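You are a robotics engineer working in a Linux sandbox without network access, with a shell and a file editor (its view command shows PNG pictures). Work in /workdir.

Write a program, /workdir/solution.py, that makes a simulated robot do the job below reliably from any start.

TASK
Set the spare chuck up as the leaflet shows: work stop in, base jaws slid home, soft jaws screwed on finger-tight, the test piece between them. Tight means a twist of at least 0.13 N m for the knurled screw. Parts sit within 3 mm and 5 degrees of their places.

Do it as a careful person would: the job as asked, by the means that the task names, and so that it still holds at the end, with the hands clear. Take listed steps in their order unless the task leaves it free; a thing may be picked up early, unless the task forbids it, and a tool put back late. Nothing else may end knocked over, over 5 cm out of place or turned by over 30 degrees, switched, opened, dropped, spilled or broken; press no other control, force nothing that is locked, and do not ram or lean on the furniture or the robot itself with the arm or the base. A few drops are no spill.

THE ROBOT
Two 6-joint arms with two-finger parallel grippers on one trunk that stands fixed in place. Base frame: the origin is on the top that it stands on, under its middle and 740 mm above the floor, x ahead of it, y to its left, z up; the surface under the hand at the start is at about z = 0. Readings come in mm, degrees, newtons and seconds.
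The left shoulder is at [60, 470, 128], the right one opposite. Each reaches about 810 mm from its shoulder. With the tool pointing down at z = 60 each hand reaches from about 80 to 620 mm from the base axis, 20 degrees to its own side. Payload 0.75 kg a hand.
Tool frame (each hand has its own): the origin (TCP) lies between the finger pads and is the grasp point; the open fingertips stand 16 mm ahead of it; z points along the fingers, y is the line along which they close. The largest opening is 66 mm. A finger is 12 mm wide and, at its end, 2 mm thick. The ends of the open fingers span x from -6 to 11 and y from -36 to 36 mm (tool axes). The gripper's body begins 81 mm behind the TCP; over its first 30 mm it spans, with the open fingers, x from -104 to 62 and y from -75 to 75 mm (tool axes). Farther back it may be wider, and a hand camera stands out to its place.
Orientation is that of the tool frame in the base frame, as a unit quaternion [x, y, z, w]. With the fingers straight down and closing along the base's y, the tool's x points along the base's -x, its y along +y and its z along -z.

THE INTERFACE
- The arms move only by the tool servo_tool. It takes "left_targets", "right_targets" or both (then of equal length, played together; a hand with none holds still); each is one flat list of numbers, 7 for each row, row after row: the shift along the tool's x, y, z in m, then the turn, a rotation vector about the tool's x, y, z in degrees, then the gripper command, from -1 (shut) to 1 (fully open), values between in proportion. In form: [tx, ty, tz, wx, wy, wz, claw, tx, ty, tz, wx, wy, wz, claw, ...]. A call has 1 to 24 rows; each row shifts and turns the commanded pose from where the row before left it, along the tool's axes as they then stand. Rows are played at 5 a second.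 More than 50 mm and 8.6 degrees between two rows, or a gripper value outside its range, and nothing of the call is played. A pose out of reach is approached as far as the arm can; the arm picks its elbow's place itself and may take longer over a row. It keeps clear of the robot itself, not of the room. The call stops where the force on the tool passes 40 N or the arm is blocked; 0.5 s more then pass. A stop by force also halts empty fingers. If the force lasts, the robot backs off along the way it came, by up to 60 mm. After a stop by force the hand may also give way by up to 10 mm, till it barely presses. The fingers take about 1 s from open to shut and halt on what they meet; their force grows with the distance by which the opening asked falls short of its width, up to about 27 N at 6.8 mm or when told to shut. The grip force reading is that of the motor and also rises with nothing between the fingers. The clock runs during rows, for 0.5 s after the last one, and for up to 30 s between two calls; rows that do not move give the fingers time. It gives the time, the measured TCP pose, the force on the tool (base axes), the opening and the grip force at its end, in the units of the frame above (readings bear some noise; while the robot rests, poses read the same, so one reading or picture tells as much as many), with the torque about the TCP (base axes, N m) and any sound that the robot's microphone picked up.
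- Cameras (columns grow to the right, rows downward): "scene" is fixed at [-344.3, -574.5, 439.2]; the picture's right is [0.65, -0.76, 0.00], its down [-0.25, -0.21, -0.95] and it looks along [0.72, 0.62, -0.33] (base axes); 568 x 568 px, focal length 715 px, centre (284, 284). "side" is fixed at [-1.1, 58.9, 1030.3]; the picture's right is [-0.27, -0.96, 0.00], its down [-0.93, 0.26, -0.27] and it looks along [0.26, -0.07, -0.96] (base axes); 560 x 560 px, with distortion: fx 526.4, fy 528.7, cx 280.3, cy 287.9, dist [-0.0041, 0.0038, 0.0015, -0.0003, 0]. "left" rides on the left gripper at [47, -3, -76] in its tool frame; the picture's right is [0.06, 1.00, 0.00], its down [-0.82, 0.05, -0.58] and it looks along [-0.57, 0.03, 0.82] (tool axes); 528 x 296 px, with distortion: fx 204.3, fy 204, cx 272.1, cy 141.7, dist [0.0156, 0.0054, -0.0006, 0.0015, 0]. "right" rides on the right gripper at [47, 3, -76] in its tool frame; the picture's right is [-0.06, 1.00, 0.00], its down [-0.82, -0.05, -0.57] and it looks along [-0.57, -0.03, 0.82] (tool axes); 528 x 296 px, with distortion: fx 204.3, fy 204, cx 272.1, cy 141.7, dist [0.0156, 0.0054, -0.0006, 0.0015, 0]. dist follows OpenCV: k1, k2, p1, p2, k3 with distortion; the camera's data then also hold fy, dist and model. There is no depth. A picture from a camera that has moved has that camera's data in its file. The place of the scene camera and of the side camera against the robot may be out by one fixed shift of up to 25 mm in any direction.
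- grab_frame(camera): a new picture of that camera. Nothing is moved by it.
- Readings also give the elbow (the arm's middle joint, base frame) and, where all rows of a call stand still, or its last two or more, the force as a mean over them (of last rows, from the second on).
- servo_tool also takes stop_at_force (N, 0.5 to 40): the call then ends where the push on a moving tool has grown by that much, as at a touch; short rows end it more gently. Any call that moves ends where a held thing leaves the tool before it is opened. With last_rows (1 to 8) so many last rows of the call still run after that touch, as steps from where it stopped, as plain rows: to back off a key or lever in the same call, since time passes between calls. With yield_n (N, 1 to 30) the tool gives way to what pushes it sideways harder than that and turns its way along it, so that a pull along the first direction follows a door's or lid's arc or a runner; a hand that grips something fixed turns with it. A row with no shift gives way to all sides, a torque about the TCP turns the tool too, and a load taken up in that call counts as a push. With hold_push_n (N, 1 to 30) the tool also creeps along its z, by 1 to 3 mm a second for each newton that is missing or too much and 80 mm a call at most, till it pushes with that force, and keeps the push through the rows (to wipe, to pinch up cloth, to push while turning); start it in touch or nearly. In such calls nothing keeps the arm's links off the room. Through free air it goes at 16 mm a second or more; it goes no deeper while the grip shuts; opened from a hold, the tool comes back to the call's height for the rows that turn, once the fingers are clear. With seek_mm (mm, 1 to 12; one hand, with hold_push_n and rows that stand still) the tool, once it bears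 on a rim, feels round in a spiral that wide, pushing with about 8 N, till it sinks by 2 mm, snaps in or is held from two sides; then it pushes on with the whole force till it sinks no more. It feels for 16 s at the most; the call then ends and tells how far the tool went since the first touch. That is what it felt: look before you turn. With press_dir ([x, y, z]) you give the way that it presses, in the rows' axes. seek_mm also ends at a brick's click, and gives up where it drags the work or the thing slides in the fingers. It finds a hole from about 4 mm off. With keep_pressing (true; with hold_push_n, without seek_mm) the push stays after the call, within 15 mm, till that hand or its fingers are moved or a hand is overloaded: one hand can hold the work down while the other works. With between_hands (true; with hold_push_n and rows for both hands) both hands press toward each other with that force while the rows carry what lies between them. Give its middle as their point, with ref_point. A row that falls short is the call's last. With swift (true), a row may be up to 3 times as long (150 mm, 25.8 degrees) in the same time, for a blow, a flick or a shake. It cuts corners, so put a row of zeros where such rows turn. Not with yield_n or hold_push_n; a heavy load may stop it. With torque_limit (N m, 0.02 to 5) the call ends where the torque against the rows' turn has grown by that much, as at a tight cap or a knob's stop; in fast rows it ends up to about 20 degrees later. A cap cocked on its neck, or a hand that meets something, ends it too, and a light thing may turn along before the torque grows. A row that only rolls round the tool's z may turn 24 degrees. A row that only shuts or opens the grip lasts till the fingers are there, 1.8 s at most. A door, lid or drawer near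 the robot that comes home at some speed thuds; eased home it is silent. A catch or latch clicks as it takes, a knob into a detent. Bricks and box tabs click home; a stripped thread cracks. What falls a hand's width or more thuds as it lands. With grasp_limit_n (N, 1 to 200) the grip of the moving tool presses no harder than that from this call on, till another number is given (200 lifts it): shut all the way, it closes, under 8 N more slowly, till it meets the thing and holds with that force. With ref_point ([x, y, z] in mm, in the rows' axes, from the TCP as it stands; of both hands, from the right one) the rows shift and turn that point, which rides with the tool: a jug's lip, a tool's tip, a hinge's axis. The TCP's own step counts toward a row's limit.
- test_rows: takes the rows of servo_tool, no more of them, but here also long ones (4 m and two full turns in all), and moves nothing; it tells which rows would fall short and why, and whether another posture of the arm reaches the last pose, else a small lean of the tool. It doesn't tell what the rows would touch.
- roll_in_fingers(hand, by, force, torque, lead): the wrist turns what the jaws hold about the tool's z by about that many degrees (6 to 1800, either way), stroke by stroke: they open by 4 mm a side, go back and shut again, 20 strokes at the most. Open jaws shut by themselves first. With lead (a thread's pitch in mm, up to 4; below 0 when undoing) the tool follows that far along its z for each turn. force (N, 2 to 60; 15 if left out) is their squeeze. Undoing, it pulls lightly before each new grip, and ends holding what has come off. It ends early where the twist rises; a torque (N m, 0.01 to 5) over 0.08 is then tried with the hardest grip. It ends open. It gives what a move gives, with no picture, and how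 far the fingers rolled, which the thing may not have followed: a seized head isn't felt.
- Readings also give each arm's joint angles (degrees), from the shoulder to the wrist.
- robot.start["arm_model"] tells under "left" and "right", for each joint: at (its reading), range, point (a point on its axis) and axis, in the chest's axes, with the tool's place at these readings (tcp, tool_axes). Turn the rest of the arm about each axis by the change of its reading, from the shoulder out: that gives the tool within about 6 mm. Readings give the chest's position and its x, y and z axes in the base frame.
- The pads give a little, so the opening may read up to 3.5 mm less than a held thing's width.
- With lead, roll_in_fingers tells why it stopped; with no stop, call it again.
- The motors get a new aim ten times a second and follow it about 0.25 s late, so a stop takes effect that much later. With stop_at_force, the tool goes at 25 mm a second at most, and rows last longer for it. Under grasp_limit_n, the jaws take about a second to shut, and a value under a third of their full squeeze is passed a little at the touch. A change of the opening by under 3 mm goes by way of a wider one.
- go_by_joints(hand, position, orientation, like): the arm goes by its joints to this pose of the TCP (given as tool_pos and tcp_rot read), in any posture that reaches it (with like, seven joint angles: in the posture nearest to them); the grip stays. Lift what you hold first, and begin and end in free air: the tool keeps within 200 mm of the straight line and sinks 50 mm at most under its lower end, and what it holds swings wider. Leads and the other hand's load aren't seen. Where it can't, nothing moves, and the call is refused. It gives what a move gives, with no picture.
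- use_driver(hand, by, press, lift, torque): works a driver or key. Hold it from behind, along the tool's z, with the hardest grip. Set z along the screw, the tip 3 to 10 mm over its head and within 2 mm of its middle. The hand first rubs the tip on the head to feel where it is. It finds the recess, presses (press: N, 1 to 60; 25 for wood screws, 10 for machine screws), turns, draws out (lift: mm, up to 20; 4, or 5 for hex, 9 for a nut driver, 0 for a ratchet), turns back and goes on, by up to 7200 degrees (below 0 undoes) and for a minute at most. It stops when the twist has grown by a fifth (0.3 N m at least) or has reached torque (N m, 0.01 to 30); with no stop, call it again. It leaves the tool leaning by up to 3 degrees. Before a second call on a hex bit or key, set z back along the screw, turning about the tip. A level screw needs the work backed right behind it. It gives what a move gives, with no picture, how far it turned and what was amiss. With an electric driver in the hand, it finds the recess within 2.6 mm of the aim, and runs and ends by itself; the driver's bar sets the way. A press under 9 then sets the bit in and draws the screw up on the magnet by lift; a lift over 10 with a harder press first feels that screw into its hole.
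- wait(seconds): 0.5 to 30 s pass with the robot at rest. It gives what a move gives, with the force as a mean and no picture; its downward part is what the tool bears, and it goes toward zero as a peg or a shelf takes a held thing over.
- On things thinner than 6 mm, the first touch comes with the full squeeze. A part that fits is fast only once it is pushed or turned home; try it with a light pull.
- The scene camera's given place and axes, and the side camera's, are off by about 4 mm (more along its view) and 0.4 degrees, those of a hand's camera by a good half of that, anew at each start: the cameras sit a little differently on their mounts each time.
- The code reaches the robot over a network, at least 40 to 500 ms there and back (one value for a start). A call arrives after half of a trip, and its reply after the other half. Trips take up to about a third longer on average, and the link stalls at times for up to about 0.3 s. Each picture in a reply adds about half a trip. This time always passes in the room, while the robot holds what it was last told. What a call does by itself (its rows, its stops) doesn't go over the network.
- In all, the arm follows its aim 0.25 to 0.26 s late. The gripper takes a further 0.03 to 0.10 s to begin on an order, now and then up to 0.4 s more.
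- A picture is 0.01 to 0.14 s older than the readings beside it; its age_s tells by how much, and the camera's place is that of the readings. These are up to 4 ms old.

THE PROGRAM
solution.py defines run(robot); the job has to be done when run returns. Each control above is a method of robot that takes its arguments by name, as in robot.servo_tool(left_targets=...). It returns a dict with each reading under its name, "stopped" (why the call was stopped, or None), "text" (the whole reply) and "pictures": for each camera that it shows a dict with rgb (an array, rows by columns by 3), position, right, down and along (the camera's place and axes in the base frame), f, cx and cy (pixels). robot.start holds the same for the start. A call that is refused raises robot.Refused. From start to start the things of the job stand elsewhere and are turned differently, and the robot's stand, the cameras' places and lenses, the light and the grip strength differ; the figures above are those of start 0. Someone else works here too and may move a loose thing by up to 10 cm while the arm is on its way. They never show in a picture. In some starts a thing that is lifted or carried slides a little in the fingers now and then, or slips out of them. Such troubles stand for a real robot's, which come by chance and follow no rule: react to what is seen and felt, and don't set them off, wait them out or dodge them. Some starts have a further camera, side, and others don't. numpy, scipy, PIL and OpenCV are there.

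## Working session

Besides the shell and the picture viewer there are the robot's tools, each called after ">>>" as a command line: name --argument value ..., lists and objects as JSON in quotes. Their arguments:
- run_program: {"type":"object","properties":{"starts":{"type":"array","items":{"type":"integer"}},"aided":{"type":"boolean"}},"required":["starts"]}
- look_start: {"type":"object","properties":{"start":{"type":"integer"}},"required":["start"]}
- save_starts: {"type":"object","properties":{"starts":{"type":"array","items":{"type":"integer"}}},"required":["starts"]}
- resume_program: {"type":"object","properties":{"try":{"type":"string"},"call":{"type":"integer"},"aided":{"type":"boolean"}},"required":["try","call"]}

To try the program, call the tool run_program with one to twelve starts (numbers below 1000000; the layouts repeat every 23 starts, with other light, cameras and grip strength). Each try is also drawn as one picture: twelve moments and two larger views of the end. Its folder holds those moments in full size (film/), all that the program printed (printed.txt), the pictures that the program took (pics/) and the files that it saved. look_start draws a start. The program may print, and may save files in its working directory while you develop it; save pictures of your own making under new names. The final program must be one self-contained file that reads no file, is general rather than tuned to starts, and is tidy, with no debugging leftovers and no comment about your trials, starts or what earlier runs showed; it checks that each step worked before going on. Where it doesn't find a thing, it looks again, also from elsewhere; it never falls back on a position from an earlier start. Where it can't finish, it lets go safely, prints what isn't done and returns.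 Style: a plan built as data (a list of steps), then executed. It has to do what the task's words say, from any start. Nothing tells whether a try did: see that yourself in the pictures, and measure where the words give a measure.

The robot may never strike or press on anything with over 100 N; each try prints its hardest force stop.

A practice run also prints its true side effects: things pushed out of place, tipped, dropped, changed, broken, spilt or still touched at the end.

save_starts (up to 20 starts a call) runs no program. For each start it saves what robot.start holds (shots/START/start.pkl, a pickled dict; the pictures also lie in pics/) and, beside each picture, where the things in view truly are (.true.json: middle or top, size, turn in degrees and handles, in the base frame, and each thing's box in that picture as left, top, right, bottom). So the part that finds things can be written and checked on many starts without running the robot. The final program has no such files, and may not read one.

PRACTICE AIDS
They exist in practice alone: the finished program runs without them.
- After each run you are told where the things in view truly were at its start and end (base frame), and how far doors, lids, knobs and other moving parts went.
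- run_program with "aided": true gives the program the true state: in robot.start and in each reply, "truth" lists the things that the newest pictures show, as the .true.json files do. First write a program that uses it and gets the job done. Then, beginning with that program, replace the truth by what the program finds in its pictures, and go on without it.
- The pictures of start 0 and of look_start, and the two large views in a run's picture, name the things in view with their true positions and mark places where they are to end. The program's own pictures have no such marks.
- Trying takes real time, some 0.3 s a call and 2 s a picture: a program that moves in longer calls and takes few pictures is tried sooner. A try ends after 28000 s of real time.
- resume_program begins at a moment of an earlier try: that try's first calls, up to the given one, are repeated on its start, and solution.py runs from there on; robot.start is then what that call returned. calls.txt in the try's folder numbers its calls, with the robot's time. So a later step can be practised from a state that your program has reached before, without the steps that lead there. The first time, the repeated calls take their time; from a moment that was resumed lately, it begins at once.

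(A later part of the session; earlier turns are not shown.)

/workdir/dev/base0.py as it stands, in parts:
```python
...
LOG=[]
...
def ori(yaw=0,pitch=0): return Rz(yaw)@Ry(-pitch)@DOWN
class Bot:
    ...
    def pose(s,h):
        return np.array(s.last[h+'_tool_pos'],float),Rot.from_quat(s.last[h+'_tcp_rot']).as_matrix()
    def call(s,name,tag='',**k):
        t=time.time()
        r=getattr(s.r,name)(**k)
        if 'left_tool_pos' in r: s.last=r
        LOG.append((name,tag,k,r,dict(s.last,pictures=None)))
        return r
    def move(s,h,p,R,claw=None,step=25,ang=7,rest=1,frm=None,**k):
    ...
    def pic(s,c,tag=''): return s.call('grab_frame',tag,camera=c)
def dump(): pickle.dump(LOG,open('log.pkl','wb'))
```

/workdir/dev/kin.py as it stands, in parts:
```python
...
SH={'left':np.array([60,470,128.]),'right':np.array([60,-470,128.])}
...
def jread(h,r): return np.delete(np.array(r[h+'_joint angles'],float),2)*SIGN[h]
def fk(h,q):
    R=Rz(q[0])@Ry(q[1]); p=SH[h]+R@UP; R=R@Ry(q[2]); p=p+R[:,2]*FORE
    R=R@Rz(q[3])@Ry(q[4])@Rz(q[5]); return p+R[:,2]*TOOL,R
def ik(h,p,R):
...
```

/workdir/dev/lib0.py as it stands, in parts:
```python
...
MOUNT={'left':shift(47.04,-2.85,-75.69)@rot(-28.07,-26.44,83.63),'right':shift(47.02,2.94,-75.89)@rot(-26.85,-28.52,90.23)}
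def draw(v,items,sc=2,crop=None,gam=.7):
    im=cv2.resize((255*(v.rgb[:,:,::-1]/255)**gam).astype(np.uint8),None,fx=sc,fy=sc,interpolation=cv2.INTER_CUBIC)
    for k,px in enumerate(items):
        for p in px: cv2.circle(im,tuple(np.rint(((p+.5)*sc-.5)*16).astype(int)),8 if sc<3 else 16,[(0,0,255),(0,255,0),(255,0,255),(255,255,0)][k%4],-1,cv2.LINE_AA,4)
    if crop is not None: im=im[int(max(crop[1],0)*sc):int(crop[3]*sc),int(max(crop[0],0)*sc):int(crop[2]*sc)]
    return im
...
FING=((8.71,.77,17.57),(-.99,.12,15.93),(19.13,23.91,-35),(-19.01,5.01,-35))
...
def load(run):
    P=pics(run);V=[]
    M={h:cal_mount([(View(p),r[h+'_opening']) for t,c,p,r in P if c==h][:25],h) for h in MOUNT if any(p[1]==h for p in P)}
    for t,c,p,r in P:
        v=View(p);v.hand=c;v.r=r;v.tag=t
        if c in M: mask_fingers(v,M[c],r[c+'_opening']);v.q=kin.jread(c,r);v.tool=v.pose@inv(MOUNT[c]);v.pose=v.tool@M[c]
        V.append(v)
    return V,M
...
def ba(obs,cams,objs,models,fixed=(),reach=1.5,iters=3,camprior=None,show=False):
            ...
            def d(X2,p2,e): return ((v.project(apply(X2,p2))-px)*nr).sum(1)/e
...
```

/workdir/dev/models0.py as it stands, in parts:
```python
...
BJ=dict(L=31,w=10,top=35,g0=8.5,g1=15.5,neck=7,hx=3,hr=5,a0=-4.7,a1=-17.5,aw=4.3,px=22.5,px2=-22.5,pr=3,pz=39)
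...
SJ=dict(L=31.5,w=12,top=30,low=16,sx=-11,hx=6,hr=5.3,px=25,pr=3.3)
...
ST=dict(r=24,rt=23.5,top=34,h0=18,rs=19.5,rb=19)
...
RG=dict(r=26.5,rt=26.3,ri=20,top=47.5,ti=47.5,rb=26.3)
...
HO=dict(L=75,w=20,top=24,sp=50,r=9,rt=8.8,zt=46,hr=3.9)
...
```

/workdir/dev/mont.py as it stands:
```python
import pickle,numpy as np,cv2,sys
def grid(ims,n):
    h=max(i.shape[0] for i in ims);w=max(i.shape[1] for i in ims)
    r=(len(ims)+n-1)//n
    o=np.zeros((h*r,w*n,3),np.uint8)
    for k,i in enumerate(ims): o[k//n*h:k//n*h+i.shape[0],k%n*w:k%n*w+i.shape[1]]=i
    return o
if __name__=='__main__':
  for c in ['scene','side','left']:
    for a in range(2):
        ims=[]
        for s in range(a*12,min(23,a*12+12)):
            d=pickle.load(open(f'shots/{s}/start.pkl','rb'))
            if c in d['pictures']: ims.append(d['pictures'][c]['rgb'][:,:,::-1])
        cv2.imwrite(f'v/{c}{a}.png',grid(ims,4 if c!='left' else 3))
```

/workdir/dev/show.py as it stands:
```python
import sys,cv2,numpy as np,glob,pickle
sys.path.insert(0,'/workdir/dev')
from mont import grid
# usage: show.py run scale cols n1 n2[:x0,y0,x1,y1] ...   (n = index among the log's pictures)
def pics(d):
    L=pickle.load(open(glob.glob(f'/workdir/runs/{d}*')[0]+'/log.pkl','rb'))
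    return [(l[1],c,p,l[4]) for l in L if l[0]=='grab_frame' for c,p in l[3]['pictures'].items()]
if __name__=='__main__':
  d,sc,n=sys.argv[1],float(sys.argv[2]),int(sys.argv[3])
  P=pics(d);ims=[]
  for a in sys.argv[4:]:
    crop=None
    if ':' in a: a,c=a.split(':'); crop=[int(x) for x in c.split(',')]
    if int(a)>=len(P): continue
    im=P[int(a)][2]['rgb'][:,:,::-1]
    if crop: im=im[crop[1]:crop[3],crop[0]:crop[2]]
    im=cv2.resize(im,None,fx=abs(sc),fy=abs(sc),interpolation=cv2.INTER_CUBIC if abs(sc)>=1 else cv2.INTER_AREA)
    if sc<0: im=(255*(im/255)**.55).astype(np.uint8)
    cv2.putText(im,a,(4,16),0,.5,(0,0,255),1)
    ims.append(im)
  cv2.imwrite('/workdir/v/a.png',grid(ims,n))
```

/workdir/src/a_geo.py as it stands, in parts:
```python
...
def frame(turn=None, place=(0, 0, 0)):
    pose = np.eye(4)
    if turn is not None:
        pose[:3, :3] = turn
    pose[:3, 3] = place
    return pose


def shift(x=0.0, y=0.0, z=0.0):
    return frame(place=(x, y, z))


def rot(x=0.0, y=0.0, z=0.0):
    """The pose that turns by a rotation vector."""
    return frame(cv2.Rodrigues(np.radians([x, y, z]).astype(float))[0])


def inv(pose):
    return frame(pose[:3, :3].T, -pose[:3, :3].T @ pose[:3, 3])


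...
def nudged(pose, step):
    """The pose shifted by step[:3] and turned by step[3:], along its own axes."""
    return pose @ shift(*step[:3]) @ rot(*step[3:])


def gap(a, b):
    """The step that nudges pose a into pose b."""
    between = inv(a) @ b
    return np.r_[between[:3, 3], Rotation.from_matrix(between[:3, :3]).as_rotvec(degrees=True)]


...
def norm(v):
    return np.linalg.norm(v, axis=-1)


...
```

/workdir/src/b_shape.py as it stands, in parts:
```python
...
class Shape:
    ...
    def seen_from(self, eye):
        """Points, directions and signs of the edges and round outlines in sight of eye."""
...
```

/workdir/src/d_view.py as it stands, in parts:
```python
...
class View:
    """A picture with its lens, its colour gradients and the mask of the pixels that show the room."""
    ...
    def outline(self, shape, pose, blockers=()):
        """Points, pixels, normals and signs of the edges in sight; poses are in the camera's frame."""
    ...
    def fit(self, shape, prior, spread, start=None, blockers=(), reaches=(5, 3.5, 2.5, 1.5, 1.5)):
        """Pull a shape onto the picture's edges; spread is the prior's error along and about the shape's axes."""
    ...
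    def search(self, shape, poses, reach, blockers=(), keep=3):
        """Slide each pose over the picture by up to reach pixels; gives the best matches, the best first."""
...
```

```bash
cd /workdir; cat > dev/f5.py <<'E'
from lib0 import *
V,M=load('005')
cams,CH,objs=pickle.load(open('f4.pkl','rb'))
cams={k:shift(13.6)@c for k,c in cams.items()};T=shift(285.6,48,0);objs['0c']=['ch',T,T,[10,10,.001,.001,.001,5]]
CH.update(csz=14,pz=10)
models={'ch':(chuck,CH),'base jaw':(basejaw,BJ),'soft jaw':(softjaw,SJ),'work stop':(stop,ST),'test piece':(ring,RG),'screw holder':(holder,HO)}
obs=[(V[i],i,'0c') for i in cams]
S={m:f(**p) for m,(f,p) in models.items()}
def find(v,C,k,reach,zs=(0,),sp=[20,20,10,2,2,3]):
    m,X=objs[k][:2];pr=inv(C)@X
    if len(v.outline(S[m],pr)[0])<.5*len(S[m].seen_from(inv(pr)[:3,3])[0]) or norm(pr[:3,3])>400: return
    c=v.search(S[m],[pr@shift(z=z) for z in zs],reach)
    return max((v.fit(S[m],pr,sp,s) for s in c),key=lambda f:f.hits)
print({k:o[0] for k,o in objs.items()})
for i,k in {18:5,19:5,20:5,21:0,22:0,23:7,24:7,25:5,29:6,30:6,31:6,32:6,33:6,34:11,35:11,36:11}.items():
    k=f'0_{k}';f=find(V[i],V[i].pose,k,30,(-10,-5,0,5,10,15));cams[i]=objs[k][1]@inv(f.pose);print(i,round(f.share,2),gap(V[i].pose,cams[i]))
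base=obs
for rnd in range(2):
  obs=list(base)
  for i in cams:
    for k in list(objs)[1:]:
        f=find(V[i],cams[i],k,6)
        if f and f.share>.55: obs.append((V[i],i,k))
  for r in (5,4,3,2,1.5): st=ba(obs,cams,objs,models,[('ch','plate'),('ch','pz')],r,show=r==1.5 and rnd)
  S={m:f(**p) for m,(f,p) in models.items()}
print([s for s in st if s[2]<.7])
for k,o in objs.items(): print(k,o[0],gap(o[2],o[1]))
pickle.dump((cams,{m:p for m,(f,p) in models.items()},objs),open('f5.pkl','wb'))
def dr(i,c): return draw(V[i],[V[i].outline(S[objs[k][0]],inv(cams[i])@objs[k][1])[1] for v,j,k in obs if j==i],4,(c[0]-60,c[1]-65,c[0]+60,c[1]+65))
cv2.imwrite('../v/a.png',grid([dr(20,(275,110)),dr(25,(285,110)),dr(22,(280,95)),dr(24,(275,95)),dr(32,(290,85)),dr(33,(280,85)),dr(36,(240,75)),dr(16,(220,230))],4))
E
cd dev; time python3 f5.py
```

```text
{'0c': 'ch', '0_0': 'work stop', '0_1': 'base jaw', '0_2': 'soft jaw', '0_3': 'base jaw', '0_4': 'soft jaw', '0_5': 'base jaw', '0_6': 'soft jaw', '0_7': 'test piece', '0_11': 'screw holder'}
18 0.83 [-3.5  -2.36  1.43 -1.72 -0.22  0.49]
19 0.73 [-3.39  0.36 -1.62 -1.38 -1.03  0.08]
20 0.78 [ 1.78  1.5  -3.61  2.23 -1.47  0.04]
21 0.9 [-3.23  4.67  2.58  0.92 -1.09 -0.77]
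22 0.69 [-4.39  1.31 -2.1  -0.07 -0.98 -0.94]
23 0.9 [-1.34 -1.04  3.29 -1.42 -0.45 -0.29]
24 0.8 [-1.35 -1.05  2.06 -1.56 -0.49 -0.31]
25 0.72 [-3.3  -1.26 -0.7  -1.67 -0.69  0.36]
29 0.95 [ 1.24  0.74 -1.61 -2.46 -0.31 -0.43]
30 0.86 [ 0.84  0.46  2.75 -0.78 -1.84 -1.1 ]
31 0.86 [ 3.26 -3.77 -3.05 -3.86  1.02 -0.88]
32 0.66 [-3.89  3.91  0.35  1.21  1.88 -2.23]
33 0.78 [-2.6   5.02  2.1   3.58  1.37 -0.58]
34 0.92 [ 3.64 -1.82  1.28 -2.11 -1.21 -0.89]Traceback (most recent call last):
  File "/workdir/dev/f5.py", line 16, in <module>
    k=f'0_{k}';f=find(V[i],V[i].pose,k,30,(-10,-5,0,5,10,15));cams[i]=objs[k][1]@inv(f.pose);print(i,round(f.share,2),gap(V[i].pose,cams[i]))
                                                                                     ^^^^^^
AttributeError: 'NoneType' object has no attribute 'pose'

real	0m2.722s
user	0m3.603s
sys	0m0.280s
```

View /workdir/v/a.png

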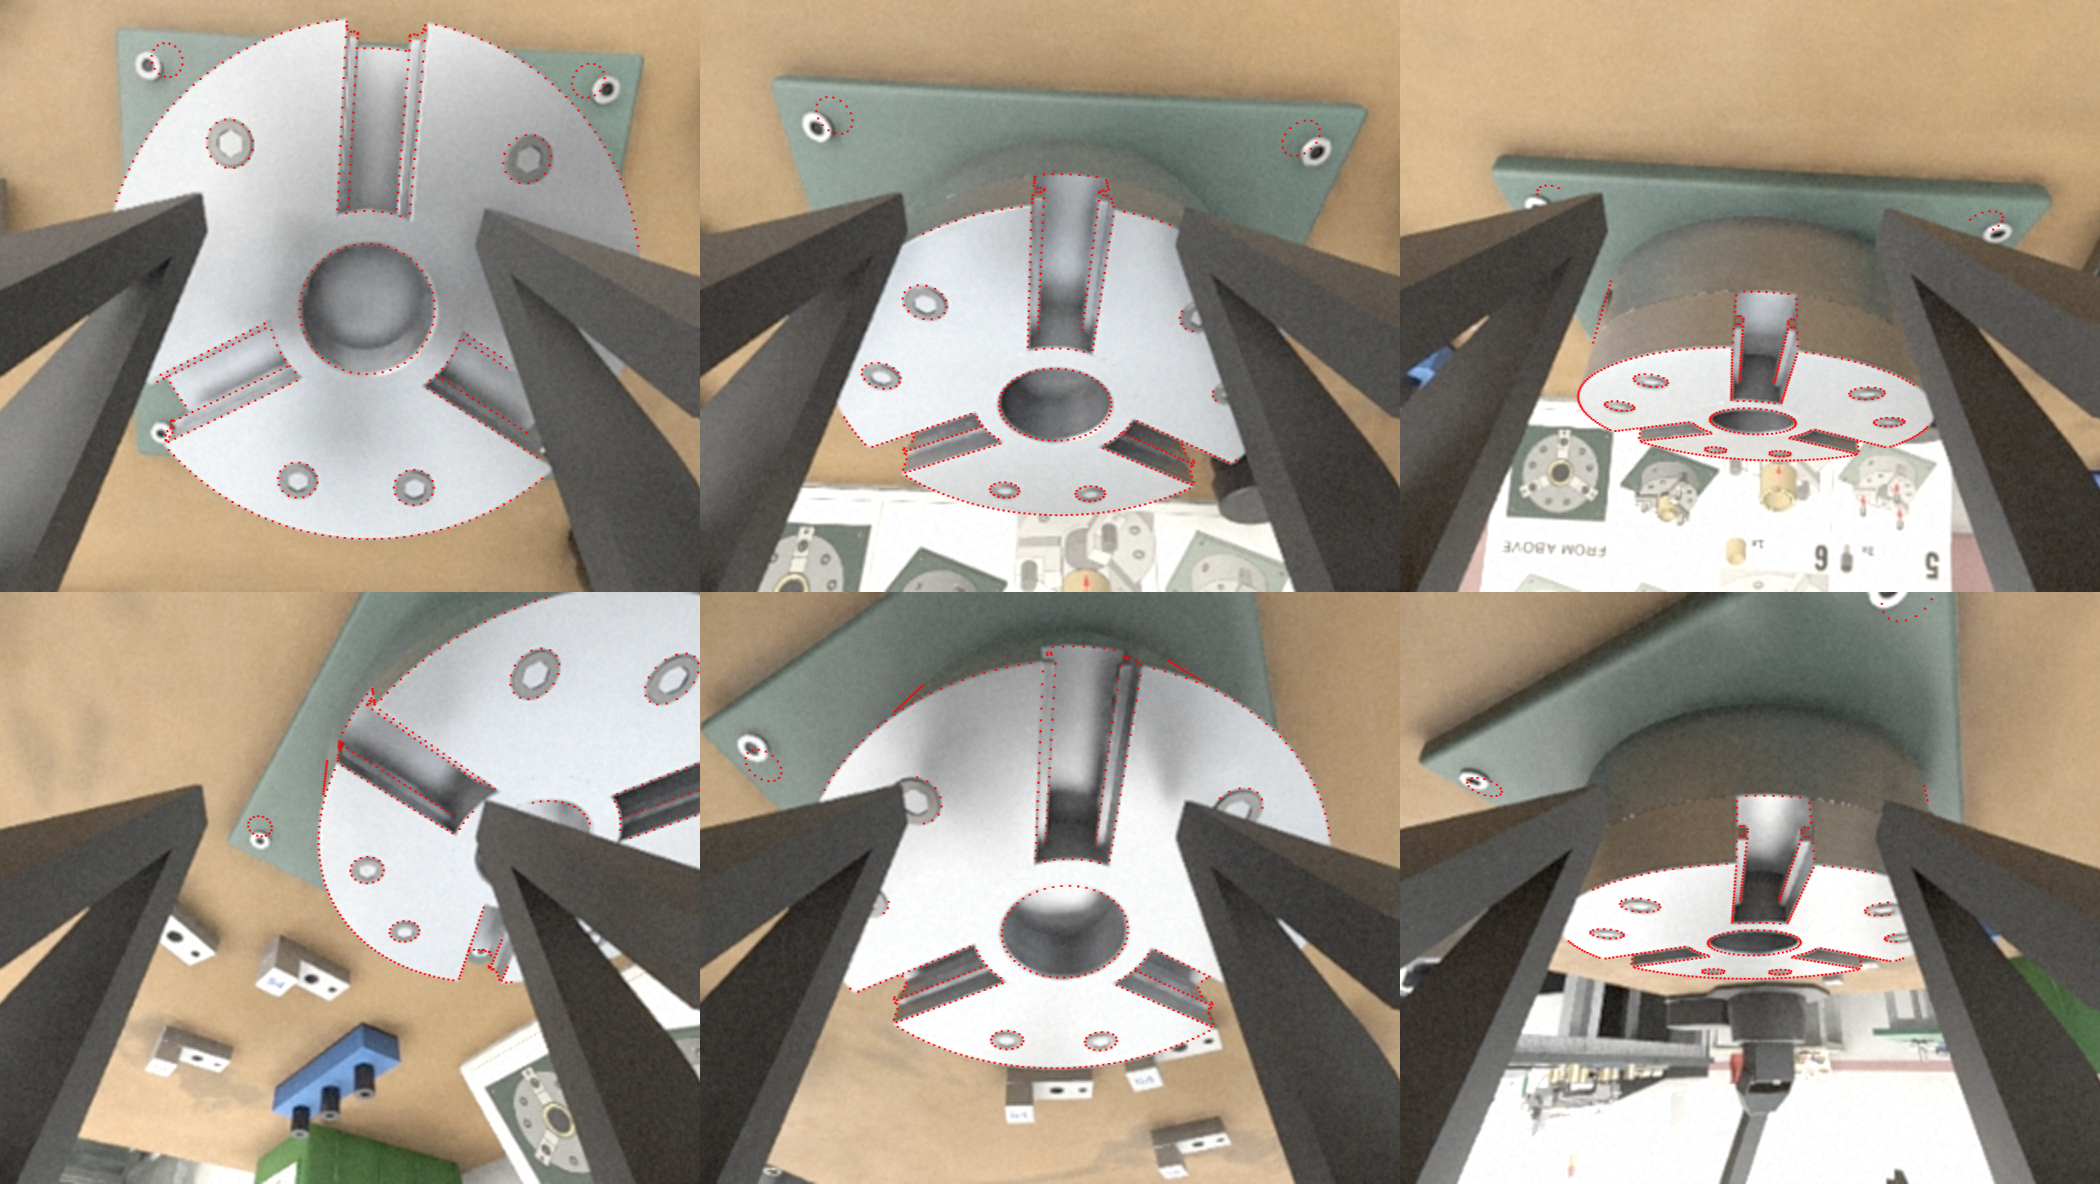

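```bash
cd /workdir/dev; rm ../v/a.png; sed -i 's/35:11,//' f5.py; python3 - <<'E'
s=open('f5.py').read()
s=s.replace("base=obs\n","""for i,a in {37:90,38:135,39:180}.items():
    k=f'{i-36}_';X=shift(226,-7,186)@rot(z=a);objs[k]=['base jaw',X,X,[.001]*6]
    f=find(V[i],V[i].pose,k,40,sp=[20,20,20,5,5,5]);cams[i]=X@inv(f.pose);print(i,f.share);obs.append((V[i],i,k))
base=obs
""").replace("        f=find(V[i],cams[i],k,6)","        if i>36 or k[0]!='0': continue\n        f=find(V[i],cams[i],k,6)").replace(";print(i,round(f.share,2),gap(V[i].pose,cams[i]))","").replace("dr(33,(280,85))","dr(38,(270,215))")
open('f5.py','w').write(s)
E
time python3 f5.py
```

```text
{'0c': 'ch', '0_0': 'work stop', '0_1': 'base jaw', '0_2': 'soft jaw', '0_3': 'base jaw', '0_4': 'soft jaw', '0_5': 'base jaw', '0_6': 'soft jaw', '0_7': 'test piece', '0_11': 'screw holder'}
37 0.6805555555555556
38 0.6983695652173914
39 0.6059701492537314
median 0.2645573397763521
median 0.2011553573531411
median 0.1872317053099451
median 0.17599877860896412
median 0.17071171631868043
median 0.20384575323201815
median 0.19550086798603633
median 0.18473459124577624
median 0.175312137664994
median 0.16980197140383144
ch R=79.88(0.04), top=69.54(0.05), bore=20.40(0.02), hub=29.86(0.03), hw=10.48(0.01), floor=47.93(0.07), rib0=57.95(0.13), rib1=61.08(0.06), ribw=7.46(0.01), br=62.15(0.04), ba=42.03(0.02), ring=6.53(0.01), plate=100.00, pz=10.00, cs=88.40(1.00), csr=5.61(1.00), csz=9.72(1.00)
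base jaw L=30.67(0.02), w=9.93(0.01), top=33.46(0.03), g0=9.34(0.04), g1=14.29(0.03), neck=5.79(0.04), hx=2.97(0.03), hr=4.82(0.02), a0=-4.55(0.04), a1=-17.37(0.15), aw=4.24(0.05), px=21.86(0.03), px2=-22.00(0.03), pr=2.88(0.01), pz=39.31(0.04)
soft jaw L=31.38(0.02), w=12.07(0.01), top=29.41(0.04), low=13.47(0.03), sx=-11.99(0.02), hx=5.27(0.03), hr=5.37(0.02), px=24.35(0.03), pr=3.09(0.02)
work stop r=23.45(0.05), rt=23.80(0.04), top=33.02(0.13), h0=17.71(0.17), rs=19.27(0.13), rb=18.10(1.00)
test piece r=26.81(0.04), rt=26.76(0.04), ri=20.09(1.00), top=45.75(0.08), ti=46.33(1.00), rb=26.80(0.07)
screw holder L=75.21(0.09), w=19.98(0.03), top=23.31(0.06), sp=50.20(0.06), r=8.88(0.02), rt=8.78(0.02), zt=45.73(0.07), hr=3.79(0.03)
[(37, '1_', 0.68), (38, '2_', 0.66), (17, '0_0', 0.69), (17, '0_7', 0.67)]
0c ch [-0.42  2.61  0.    0.    0.   -0.01]
0_0 work stop [ 0.16 -0.11 -0.    0.    0.   -0.  ]
0_1 base jaw [-0.23 -0.84 -0.   -0.    0.   -0.51]
0_2 soft jaw [-0.09  0.4  -0.   -0.   -0.    0.09]
0_3 base jaw [ 0.12 -0.08 -0.   -0.   -0.   -0.31]
0_4 soft jaw [-0.26 -0.45 -0.    0.    0.   -0.11]
0_5 base jaw [ 0.08  0.13 -0.   -0.    0.    0.22]
0_6 soft jaw [ 0.12 -0.07  0.    0.    0.   -0.25]
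0_7 test piece [ 0.59  0.04 -0.   -0.   -0.   -0.  ]
0_11 screw holder [ 0.09  0.51  0.    0.    0.   -0.1 ]
1_ base jaw [-0.  0. -0. -0. -0. -0.]
2_ base jaw [ 0. -0.  0.  0.  0. -0.]
3_ base jaw [-0. -0. -0.  0.  0. -0.]
real	0m34.210s
user	0m34.028s
sys	0m1.595s
```

View /workdir/v/a.png

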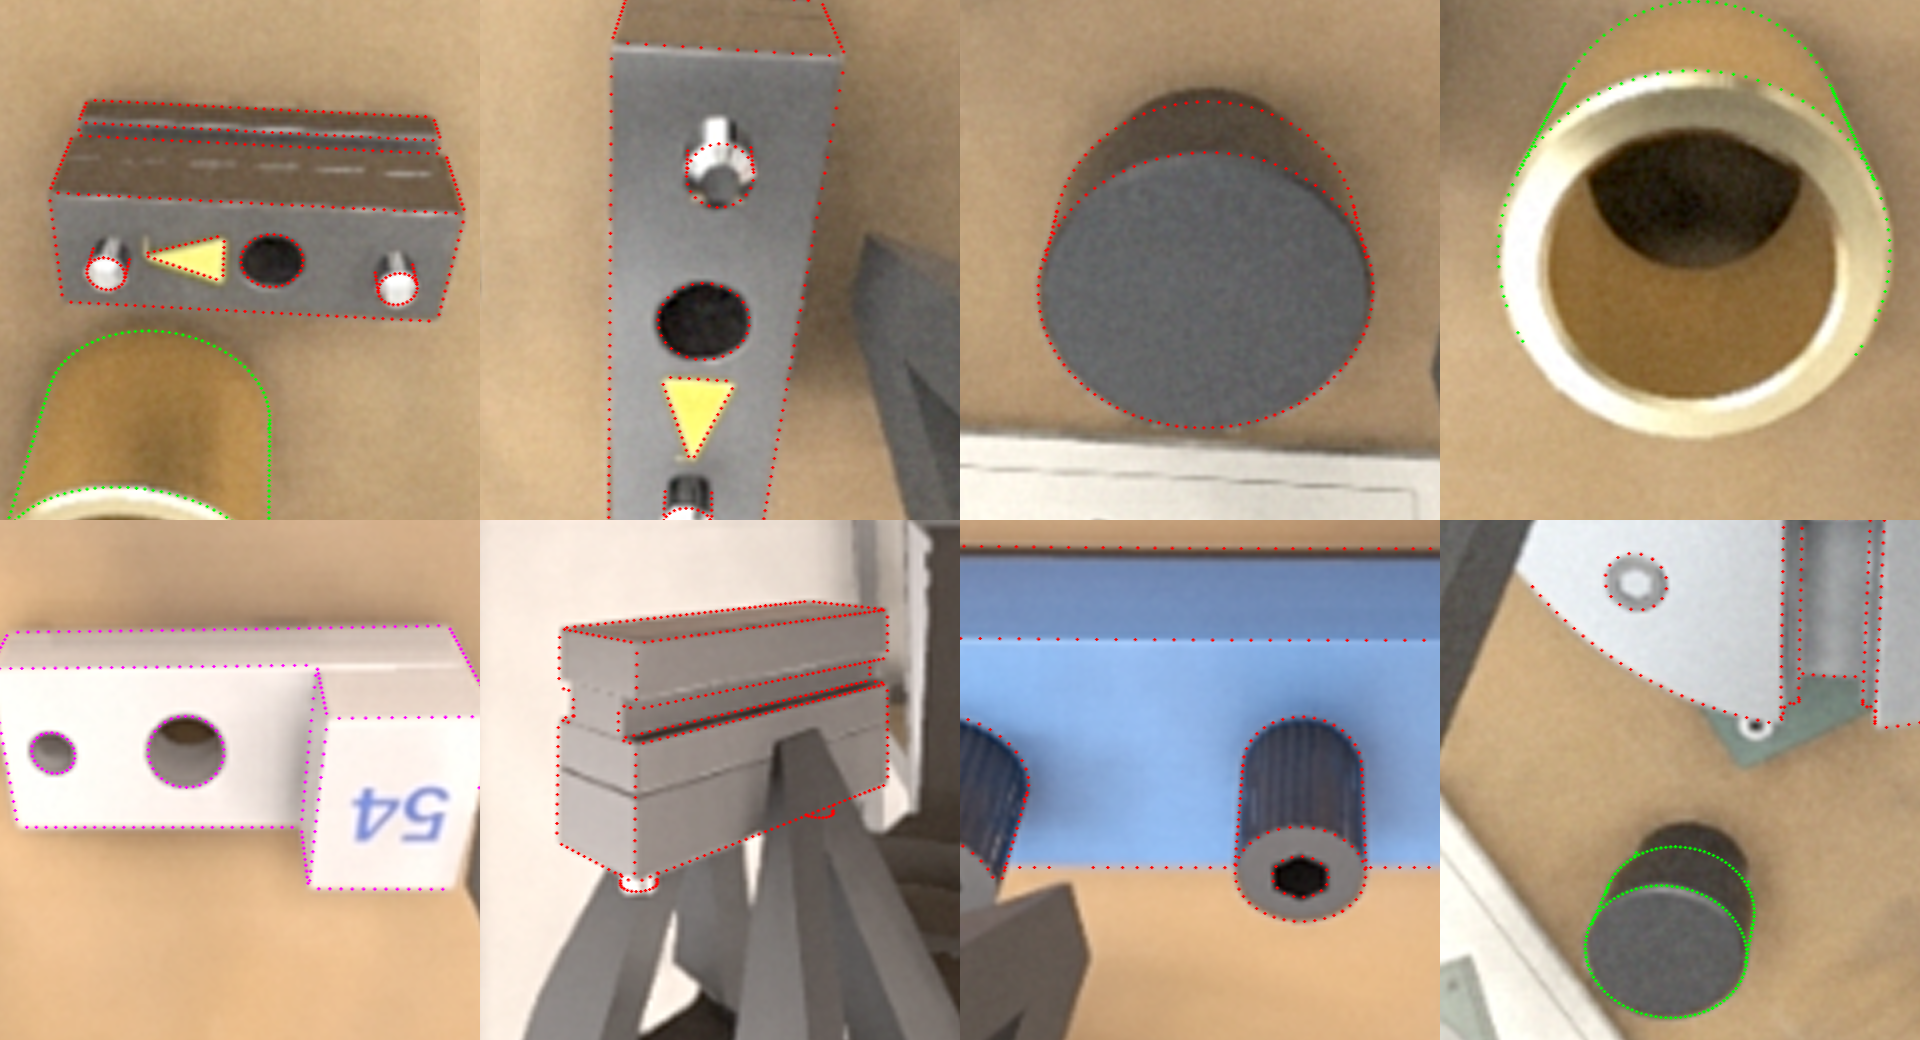

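```bash
cd /workdir/dev
cat > f6.py <<'E'
from lib0 import *
V,M=load('005')
cams,PA,objs=pickle.load(open('f5.pkl','rb'))
h='left';I=list(range(18))
print(gap(MOUNT[h],M[h]))
def FK(q): p,R=kin.fk(h,q);return frame(R,p)
for i in I:
    v=V[i];v.q=kin.ik(h,v.tool[:3,3],v.tool[:3,:3]);T=cams[i]@inv(M[h])
    print(i,v.q,kin.ik(h,T[:3,3],T[:3,:3])-v.q,(T-v.tool)[:3,3],v.q-kin.jread(h,v.r))
def res(x):
    return np.concatenate([gap(cams[i],FK(V[i].q+x[:6])@nudged(M[h],x[6:12]))*[1,1,1,4,4,4] for i in I]+[x[6:12]*[1,1,1,5,5,5]*.3])
s=least_squares(res,np.zeros(12));print(s.x);print(s.fun.reshape(-1,6)/[1,1,1,4,4,4])
E
python3 f6.py
```

```text
[ 0.34 -1.87  1.21  0.    0.09  0.11]
0 [-55.14  35.34  48.78 -21.74 110.5  -60.52] [-0.3  -1.72  2.81 -0.21 -3.56  0.91] [-2.42 -4.54 -0.49] [ 0.06 -0.16  0.28  0.06 -0.1   0.08]
1 [-55.1   34.54  61.24 -20.69  99.67 -56.08] [-0.39 -1.38  2.18 -0.28 -3.31  0.76] [-2.4  -4.78 -0.62] [ 0.   -0.06  0.14  0.01 -0.03  0.02]
2 [-55.06  34.39  66.58 -20.43  93.43 -53.7 ] [-0.38 -1.14  1.85 -0.41 -3.12  0.83] [-2.07 -5.05 -0.78] [ 0.04 -0.11  0.18  0.07 -0.07  0.  ]
3 [-63.28  26.37  79.29  -0.18  75.71 -63.15] [-0.52 -0.84  1.12 -0.23 -2.67  0.27] [-2.58 -6.15  1.26] [-0.08 -0.23  0.39  0.02 -0.19 -0.05]
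4 [-69.92  21.77  86.46   0.    73.   -69.78] [-0.59 -0.72  0.88 -0.14 -2.55  0.19] [-3.13 -6.23  1.25] [-0.02 -0.13  0.16  0.   -0.1   0.02]
5 [-76.16  19.55  90.85   0.17  70.79 -76.17] [-0.67 -0.74  0.8  -0.17 -2.59  0.21] [-4.27 -6.45  1.66] [ 0.04 -0.05  0.15 -0.03 -0.11  0.03]
6 [-85.29  19.07  97.    22.59  64.58 -95.26] [-0.69 -0.58  0.46 -0.13 -2.22  0.18] [-6.41 -6.86  1.83] [ 0.01 -0.13  0.2   0.09 -0.12 -0.06]
7 [-91.4   12.88 115.5   53.79  45.53 -98.55] [-0.89 -0.48  0.02 -0.56 -1.67  0.34] [-10.81  -5.83   1.99] [ 0.   -0.12  0.1   0.09 -0.07 -0.15]
8 [-70.31  18.56  84.76   0.16  75.82 -10.25] [-0.58 -0.73  0.79 -0.31 -2.47  0.18] [-3.64 -6.5   1.87] [-0.01 -0.14  0.06 -0.04 -0.08  0.05]
9 [-63.37  23.08  77.69   0.    78.41  -3.29] [-0.46 -0.85  1.1  -0.36 -2.62  0.36] [-2.57 -6.02  1.59] [ 0.03 -0.12  0.09  0.   -0.09  0.01]
10 [-56.87  20.71  87.88   0.05  72.46  63.2 ] [-0.63 -0.81  1.14 -0.22 -2.57  0.08] [-2.8  -6.05  0.63] [ 0.03 -0.09  0.18 -0.05 -0.04  0.1 ]
11 [-50.7   17.71  94.55  -0.09  68.91  69.36] [-0.67 -0.81  1.14 -0.22 -2.47  0.11] [-2.5  -5.89  0.44] [ 0.1  -0.09  0.15 -0.09 -0.09  0.06]
12 [-37.05  15.6  104.3  -34.76  61.42 100.55] [-0.68 -0.81  1.19 -0.31 -2.59  0.55] [-0.47 -3.48 -0.17] [ 0.15 -0.1   0.3  -0.16  0.02  0.15]
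13 [-69.56  32.02  59.34  15.57 100.64  51.61] [-0.59 -1.08  1.5  -0.38 -2.66 -0.15] [-3.98 -5.68 -0.08] [ 0.04 -0.08  0.14 -0.03 -0.06  0.01]
14 [-71.42  19.28  82.77  20.    73.34 103.5 ] [-0.75 -0.82  1.02 -0.03 -2.3  -0.23] [-5.41 -6.12  1.73] [ 0.08 -0.12  0.17 -0.1  -0.06  0.  ]
15 [-63.46  22.92  72.3    0.28  84.54  26.96] [-0.49 -0.93  1.26 -0.33 -2.71  0.23] [-2.85 -5.88  1.28] [ 0.04 -0.18  0.2  -0.02 -0.06 -0.04]
16 [ -55.79   18.07   84.42  -19.03   70.82 -110.3 ] [-0.45 -1.31  1.82 -0.29 -3.17  0.74] [-1.54 -3.56  2.13] [ 0.01 -0.13  0.12 -0.03  0.02  0.  ]
17 [ -52.02   17.38   92.67   -0.49   70.68 -111.8 ] [-0.48 -1.07  1.5  -0.19 -2.81  0.34] [-1.81 -4.51  0.59] [ 0.08 -0.12  0.07  0.01 -0.02  0.  ]
[-0.57 -0.97  0.96 -0.19 -2.34  0.22 -0.17 -0.33  1.59  0.   -0.12 -0.08]
[[-2.66 -0.7  -1.25 -0.04  0.22  0.08]
 [-2.1  -0.18 -1.01  0.01  0.21  0.02]
 [-1.78 -0.31 -1.22 -0.12  0.23 -0.06]
 [-0.1   0.37 -0.14 -0.02 -0.08 -0.03]
 [ 0.69  0.37  0.14  0.06 -0.1  -0.07]
 [ 1.17  0.62  1.02  0.05  0.07 -0.06]
 [ 1.93  0.49  1.81  0.07 -0.06 -0.11]
 [ 3.9  -1.11  1.64  0.08 -0.37 -0.05]
 [ 0.46 -0.56  0.15  0.04 -0.05  0.04]
 [-0.72  0.34  0.1   0.02  0.    0.02]
 [ 0.26  0.53 -0.32 -0.02 -0.09  0.05]
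 [ 0.54  0.37 -0.33 -0.05  0.02  0.06]
 [ 0.31  1.3   0.1   0.01  0.06 -0.16]
 [ 0.96  0.33 -0.19  0.07 -0.1   0.19]
 [-0.35 -1.    0.07 -0.08 -0.07  0.17]
 [-0.46  0.88  0.16  0.1  -0.09  0.06]
 [-1.04 -1.53 -0.22 -0.17  0.29 -0.05]
 [-1.02 -0.2  -0.59 -0.01 -0.08 -0.08]
 [-0.05 -0.1   0.48  0.   -0.05 -0.03]]
```

```bash
cd /workdir/dev; cat > f6.py <<'E'
from lib0 import *
V,M=load('005')
cams,PA,objs=pickle.load(open('f5.pkl','rb'))
h='left';I=list(range(18))
def FK(q,d=np.zeros(3)):
    T=shift(*kin.SH[h])@rot(z=q[0])@rot(y=q[1])@shift(59.55,0,300+d[0])@rot(y=q[2])@shift(z=300+d[1])@rot(z=q[3])@rot(y=q[4])@rot(z=q[5])@shift(z=199.8+d[2]);return T
G=np.array([gap(frame(Rotation.from_quat(v.r[h+'_tcp_rot']).as_matrix(),v.r[h+'_tool_pos']),v.tool) for v in V[:29]]);print(G.mean(0),G.std(0))
G2=np.array([gap(FK(kin.jread(h,v.r)),v.tool) for v in V[:29]]);print(G2.mean(0),G2.std(0))
for i in I:
    v=V[i];T=v.tool@shift(*-G.mean(0)[:3]);v.q=kin.ik(h,T[:3,3],T[:3,:3])
B=shift(*kin.SH[h])
def grav(q):
    T=FK(q);w=T[:3,3]-200*T[:3,2];r=lambda p:np.hypot(*(p-kin.SH[h])[:2]);e=306*np.sin(np.radians(q[1]+11.2))
    return np.array([(e*1.5+r(w))/1000-.7,(r(w)-e)/300-1])
def res(x,use):
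    x=x*use
    return np.concatenate([gap(cams[i],nudged(B,x[12:18])@inv(B)@FK(V[i].q+x[:6]+np.r_[0,grav(V[i].q)*x[21:23],0,0,0]+x[23:29]*(V[i].q-V[9].q)/100,x[18:21])@nudged(M[h],x[6:12]))*[1,1,1,4,4,4] for i in I]+[x[6:12]*[1,1,1,5,5,5]*.3,x*.01])
for name,u in dict(base=[12,13,14],base6=range(12,18),links=[18,19],grav=[21,22],gain=range(23,29),bg=[12,13,14,21,22],bgain=[12,13,14,*range(23,29)],all=range(29)).items():
    use=np.zeros(29);use[:12]=1;use[list(u)]=1
    s=least_squares(res,np.zeros(29),args=(use,));R=s.fun[:108].reshape(-1,6)/[1,1,1,4,4,4];print(name,s.x[use>0],'\n   ',R.std(0))
E
python3 f6.py
```

```text
[ 0.17  0.22  0.02  0.02 -0.01  0.02] [0.3  0.48 0.23 0.07 0.05 0.06]
[ 0.11  0.19 -0.08  0.03 -0.04 -0.02] [0.41 0.45 0.35 0.04 0.05 0.05]
base [-0.06 -0.17 -0.19 -0.18 -2.01  0.71  0.31  0.18  1.04  0.03 -0.1  -0.08 -5.93  2.   -0.34] 
    [0.39 0.49 0.51 0.07 0.09 0.08]
base6 [ 0.02 -0.31 -0.07  0.13 -2.    0.71  0.39  0.27  0.76  0.03 -0.06 -0.06 -6.89  0.78 -1.16 -0.16  0.31 -0.02] 
    [0.24 0.24 0.27 0.07 0.07 0.06]
links [-0.58 -0.24 -0.13 -0.19 -2.    0.21 -0.08  1.49 -1.33  0.03 -0.12 -0.08 -4.22 -2.48] 
    [0.98 0.55 0.55 0.06 0.11 0.11]
grav [-0.57 -0.95  1.16 -0.2  -2.45  0.25  0.06 -0.2   1.02 -0.01 -0.11 -0.08 -0.32  2.01] 
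    [1.27 0.67 0.76 0.09 0.2  0.11]
gain [-0.58 -1.13  0.85 -0.2  -2.03  0.23  0.06 -1.44  3.44  0.04 -0.12 -0.08  1.32 -0.23 -0.63 -0.63 -0.81 -0.07] 
    [1.05 0.59 0.6  0.12 0.15 0.1 ]
bg [-0.06 -0.19 -0.12 -0.18 -2.04  0.71  0.31  0.25  0.93  0.03 -0.1  -0.08 -5.87  1.86 -0.43 -0.11  0.35] 
    [0.37 0.47 0.52 0.07 0.09 0.08]
bgain [-0.06 -0.15 -0.17 -0.18 -2.04  0.7   0.31  0.21  0.94  0.03 -0.1  -0.08 -5.93  2.01 -0.23 -0.07 -0.16 -0.11 -0.1  -0.03 -0.07] 
    [0.38 0.48 0.52 0.07 0.09 0.06]
all [-0.02  0.17 -0.29  0.13 -1.96  0.68  0.39  0.46  0.32  0.06 -0.07 -0.06 -5.91 -0.75 -0.62 -0.42  0.17 -0.01 -0.87 -2.3   0.45 -0.65  1.05  0.23  1.08  0.91 -0.4   0.31 -0.04] 
    [0.22 0.23 0.27 0.06 0.06 0.04]
```

```bash
cd /workdir/dev; cat > f7.py <<'E'
from lib0 import *
for t,h,p,r in pics('005')[:40:2]:
    T=frame(Rotation.from_quat(r[h+'_tcp_rot']).as_matrix(),r[h+'_tool_pos']);C=View(p).pose
    print(h,(C-T@MOUNT[h])[:3,3],(C@inv(MOUNT[h])-T)[:3,3],gap(T@MOUNT[h],C)[3:],r['chest position'],p['age_s'])
for s in range(6):
    d=pickle.load(open(f'../shots/{s}/start.pkl','rb'))
    print([(View(d['pictures'][h]).pose@inv(MOUNT[h]))[:3,3]-d[h+'_tool_pos'] for h in MOUNT],d['chest position'])
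E
python3 f7.py
```

```text
left [-0.48  0.4  -0.24] [-0.47  0.57 -0.23] [-0.01  0.1   0.08] [-0.0, -0.0, 128.1] 0.029
left [-0.2   0.5   0.02] [-0.13  0.49  0.02] [-0.04 -0.02  0.11] [-0.0, -0.0, 128.1] 0.046
left [-0.16  0.57  0.01] [-0.11  0.56  0.04] [-0.04 -0.01  0.02] [-0.0, -0.0, 128.1] 0.054
left [ 0.05  0.63 -0.16] [ 0.09  0.52 -0.11] [-0.04 -0.08  0.02] [-0.0, -0.0, 128.1] 0.055
left [-0.09  0.52  0.43] [-0.2   0.45  0.43] [ 0.   -0.08 -0.07] [-0.0, -0.0, 128.1] 0.041
left [0.02 0.53 0.18] [-0.12  0.46  0.25] [-0.1  -0.06 -0.06] [-0.0, -0.0, 128.1] 0.046
left [-0.9   1.3  -1.01] [-0.94  1.26 -0.91] [-0.08  0.   -0.26] [-0.0, -0.0, 128.1] 0.052
left [-0.02  0.51 -0.02] [-0.09  0.61 -0.01] [-0.04 -0.07  0.02] [-0.0, -0.0, 128.1] 0.033
left [-0.19  0.53 -0.16] [-0.37  0.53 -0.17] [0.05 0.11 0.03] [-0.0, -0.0, 128.1] 0.033
left [-0.23  0.71 -0.18] [-0.18  0.74 -0.17] [-0.03  0.02 -0.03] [-0.0, -0.0, 128.1] 0.041
left [ 0.12  0.56 -0.14] [-0.08  0.6  -0.14] [-0.01  0.13  0.11] [-0.0, -0.0, 128.1] 0.043
left [-0.1   0.53  0.26] [-0.15  0.51  0.22] [ 0.04 -0.01 -0.04] [-0.0, -0.0, 128.1] 0.053
left [-0.37  0.83 -0.16] [-0.38  0.65 -0.17] [ 0.02 -0.11  0.02] [-0.0, -0.0, 128.1] 0.05
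left [-0.12  0.55 -0.09] [-0.11  0.59 -0.09] [-0.01  0.02  0.  ] [-0.0, -0.0, 128.1] 0.037
left [-0.28  0.29 -0.13] [-0.41  0.25 -0.11] [-0.03 -0.09  0.05] [-0.0, -0.0, 128.1] 0.029
right [ 0.4  -0.18  0.03] [ 0.33 -0.31  0.03] [ 0.04 -0.09  0.06] [-0.0, -0.0, 128.1] 0.034
right [ 0.76 -0.15 -0.02] [ 0.63 -0.08  0.03] [-0.05  0.08  0.04] [-0.0, -0.0, 128.1] 0.043
right [ 0.19 -0.15 -0.32] [ 0.23 -0.26 -0.28] [-0.04 -0.07  0.04] [-0.0, -0.0, 128.1] 0.023
right [ 0.02 -0.4  -0.16] [ 0.04 -0.33 -0.14] [-0.02  0.05 -0.05] [-0.0, -0.0, 128.1] 0.047
right [ 0.7   0.24 -0.02] [ 0.67  0.24 -0.04] [0.01 0.01 0.03] [-0.0, -0.0, 128.1] 0.025
[array([-0.06,  0.52,  0.09]), array([ 0.43, -0.23,  0.01])] [-0.0, -0.0, 128.1]
[array([ 0.56, -0.46, -0.15]), array([-0.49, -0.39, -0.21])] [-0.0, -0.0, 128.1]
[array([-0.91,  0.01, -0.16]), array([0.4 , 0.96, 0.33])] [0.0, 0.3, 128.1]
[array([ 0.11, -0.61,  0.01]), array([-0.67, -0.4 , -0.12])] [-0.0, -0.0, 128.0]
[array([0.37, 0.56, 0.16]), array([ 0.57, -0.48, -0.19])] [0.0, 0.1, 127.9]
[array([-0.11,  0.64,  0.17]), array([ 0.07,  0.15, -0.31])] [-0.1, -0.0, 127.9]
```

```bash
cd /workdir
cat > dev/e4.py <<'E'
def run(robot):
    b=Bot(robot)
    h='left'
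    def rows(r,tag,**k):
        b.call('servo_tool',tag,left_targets=[float(x) for row in r for x in row],**k)
        p,R=b.cmd[h]; b.cmd[h]=(p+R@np.sum(r,0)[:3]*1000,R); LOG[-1]+=(b.cmd[h],)
    try:
        b.move(h,[290,50,150],ori(0,0),claw=-1)
        for i in range(6): b.call('wait','wait',seconds=.5); LOG[-1]+=(b.cmd[h],)
        for i in range(6): rows([[0,0,0,0,0,0,-1]],'zero')
        for i in range(12): rows([[1e-5*(-1)**i,0,0,0,0,0,-1]],'tiny')
        for i in range(6): rows([[1e-5*(-1)**i,0,0,0,0,0,-1]]*10,'tiny10')
        for i in range(8): rows([[1e-3,0,0,0,0,0,-1]],'x1')
        for i in range(6): rows([[-1e-3,0,0,0,0,0,-1]]*5,'x-5')
        for i in range(4): b.call('wait','wait',seconds=.5); LOG[-1]+=(b.cmd[h],)
        b.move(h,[330,50,110],ori(0,0),claw=1); b.pic(h); b.move(h,[300,50,110],ori(0,0),claw=0.6)
        for i in range(12): rows([[0,0,1e-3,0,0,0,.6]]*4,'down'); b.pic(h)
        for i in range(8): rows([[0,0,-1e-3,0,0,0,.6]]*6,'up'); b.pic(h)
    finally: dump()
E
cat dev/base0.py dev/kin.py dev/e4.py > solution.py; sed -i "s/^        print(h,'t'.*$/        pass/" solution.py
```

```text
(no output)
```

>>> run_program --starts '[0]' --aided true

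```text
start 0: the program ran to its end; ended at 106 s after 92 calls; force stops 0; side effects: none; picture: runs/006_start0/film.png
truly, at the start (base frame, mm): work stop middle [418.0, 185.0, 17.0], turned -116.0 degrees; base jaw middle [218.0, 205.0, 21.0], turned -159.0 degrees; soft jaw middle [186.0, -137.0, 15.0], turned -27.0 degrees; base jaw middle [217.0, 273.0, 21.0], turned 140.0 degrees; soft jaw middle [282.0, -127.0, 15.0], turned -6.0 degrees; base jaw middle [330.0, 320.0, 21.0], turned 170.0 degrees; soft jaw middle [252.0, -280.0, 15.0], turned -1.0 degrees; test piece middle [361.0, 384.0, 24.0], turned -95.0 degrees; knurled screw middle [377.0, -195.0, 25.0], turned -93.0 degrees; knurled screw middle [374.0, -245.0, 25.0], turned -93.0 degrees; knurled screw middle [372.0, -294.0, 25.0], turned -93.0 degrees; screw holder middle [374.0, -245.0, 12.0], turned -93.0 degrees; parts bin middle [535.0, -440.0, 63.0], turned -90.0 degrees; leaflet middle [570.0, 34.0, 133.0], turned -90.0 degrees
truly, at the end (base frame, mm): work stop middle [418.0, 185.0, 17.0], turned -116.0 degrees; base jaw middle [218.0, 205.0, 21.0], turned -159.0 degrees; soft jaw middle [186.0, -137.0, 15.0], turned -27.0 degrees; base jaw middle [217.0, 273.0, 21.0], turned 140.0 degrees; soft jaw middle [282.0, -127.0, 15.0], turned -6.0 degrees; base jaw middle [330.0, 320.0, 21.0], turned 170.0 degrees; soft jaw middle [252.0, -280.0, 15.0], turned -1.0 degrees; test piece middle [361.0, 384.0, 24.0], turned -95.0 degrees; knurled screw middle [377.0, -195.0, 25.0], turned -93.0 degrees; knurled screw middle [374.0, -245.0, 25.0], turned -93.0 degrees; knurled screw middle [372.0, -294.0, 25.0], turned -93.0 degrees; screw holder middle [374.0, -245.0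, 12.0], turned -93.0 degrees; parts bin middle [535.0, -440.0, 63.0], turned -90.0 degrees; leaflet middle [570.0, 34.0, 133.0], turned -90.0 degrees
```

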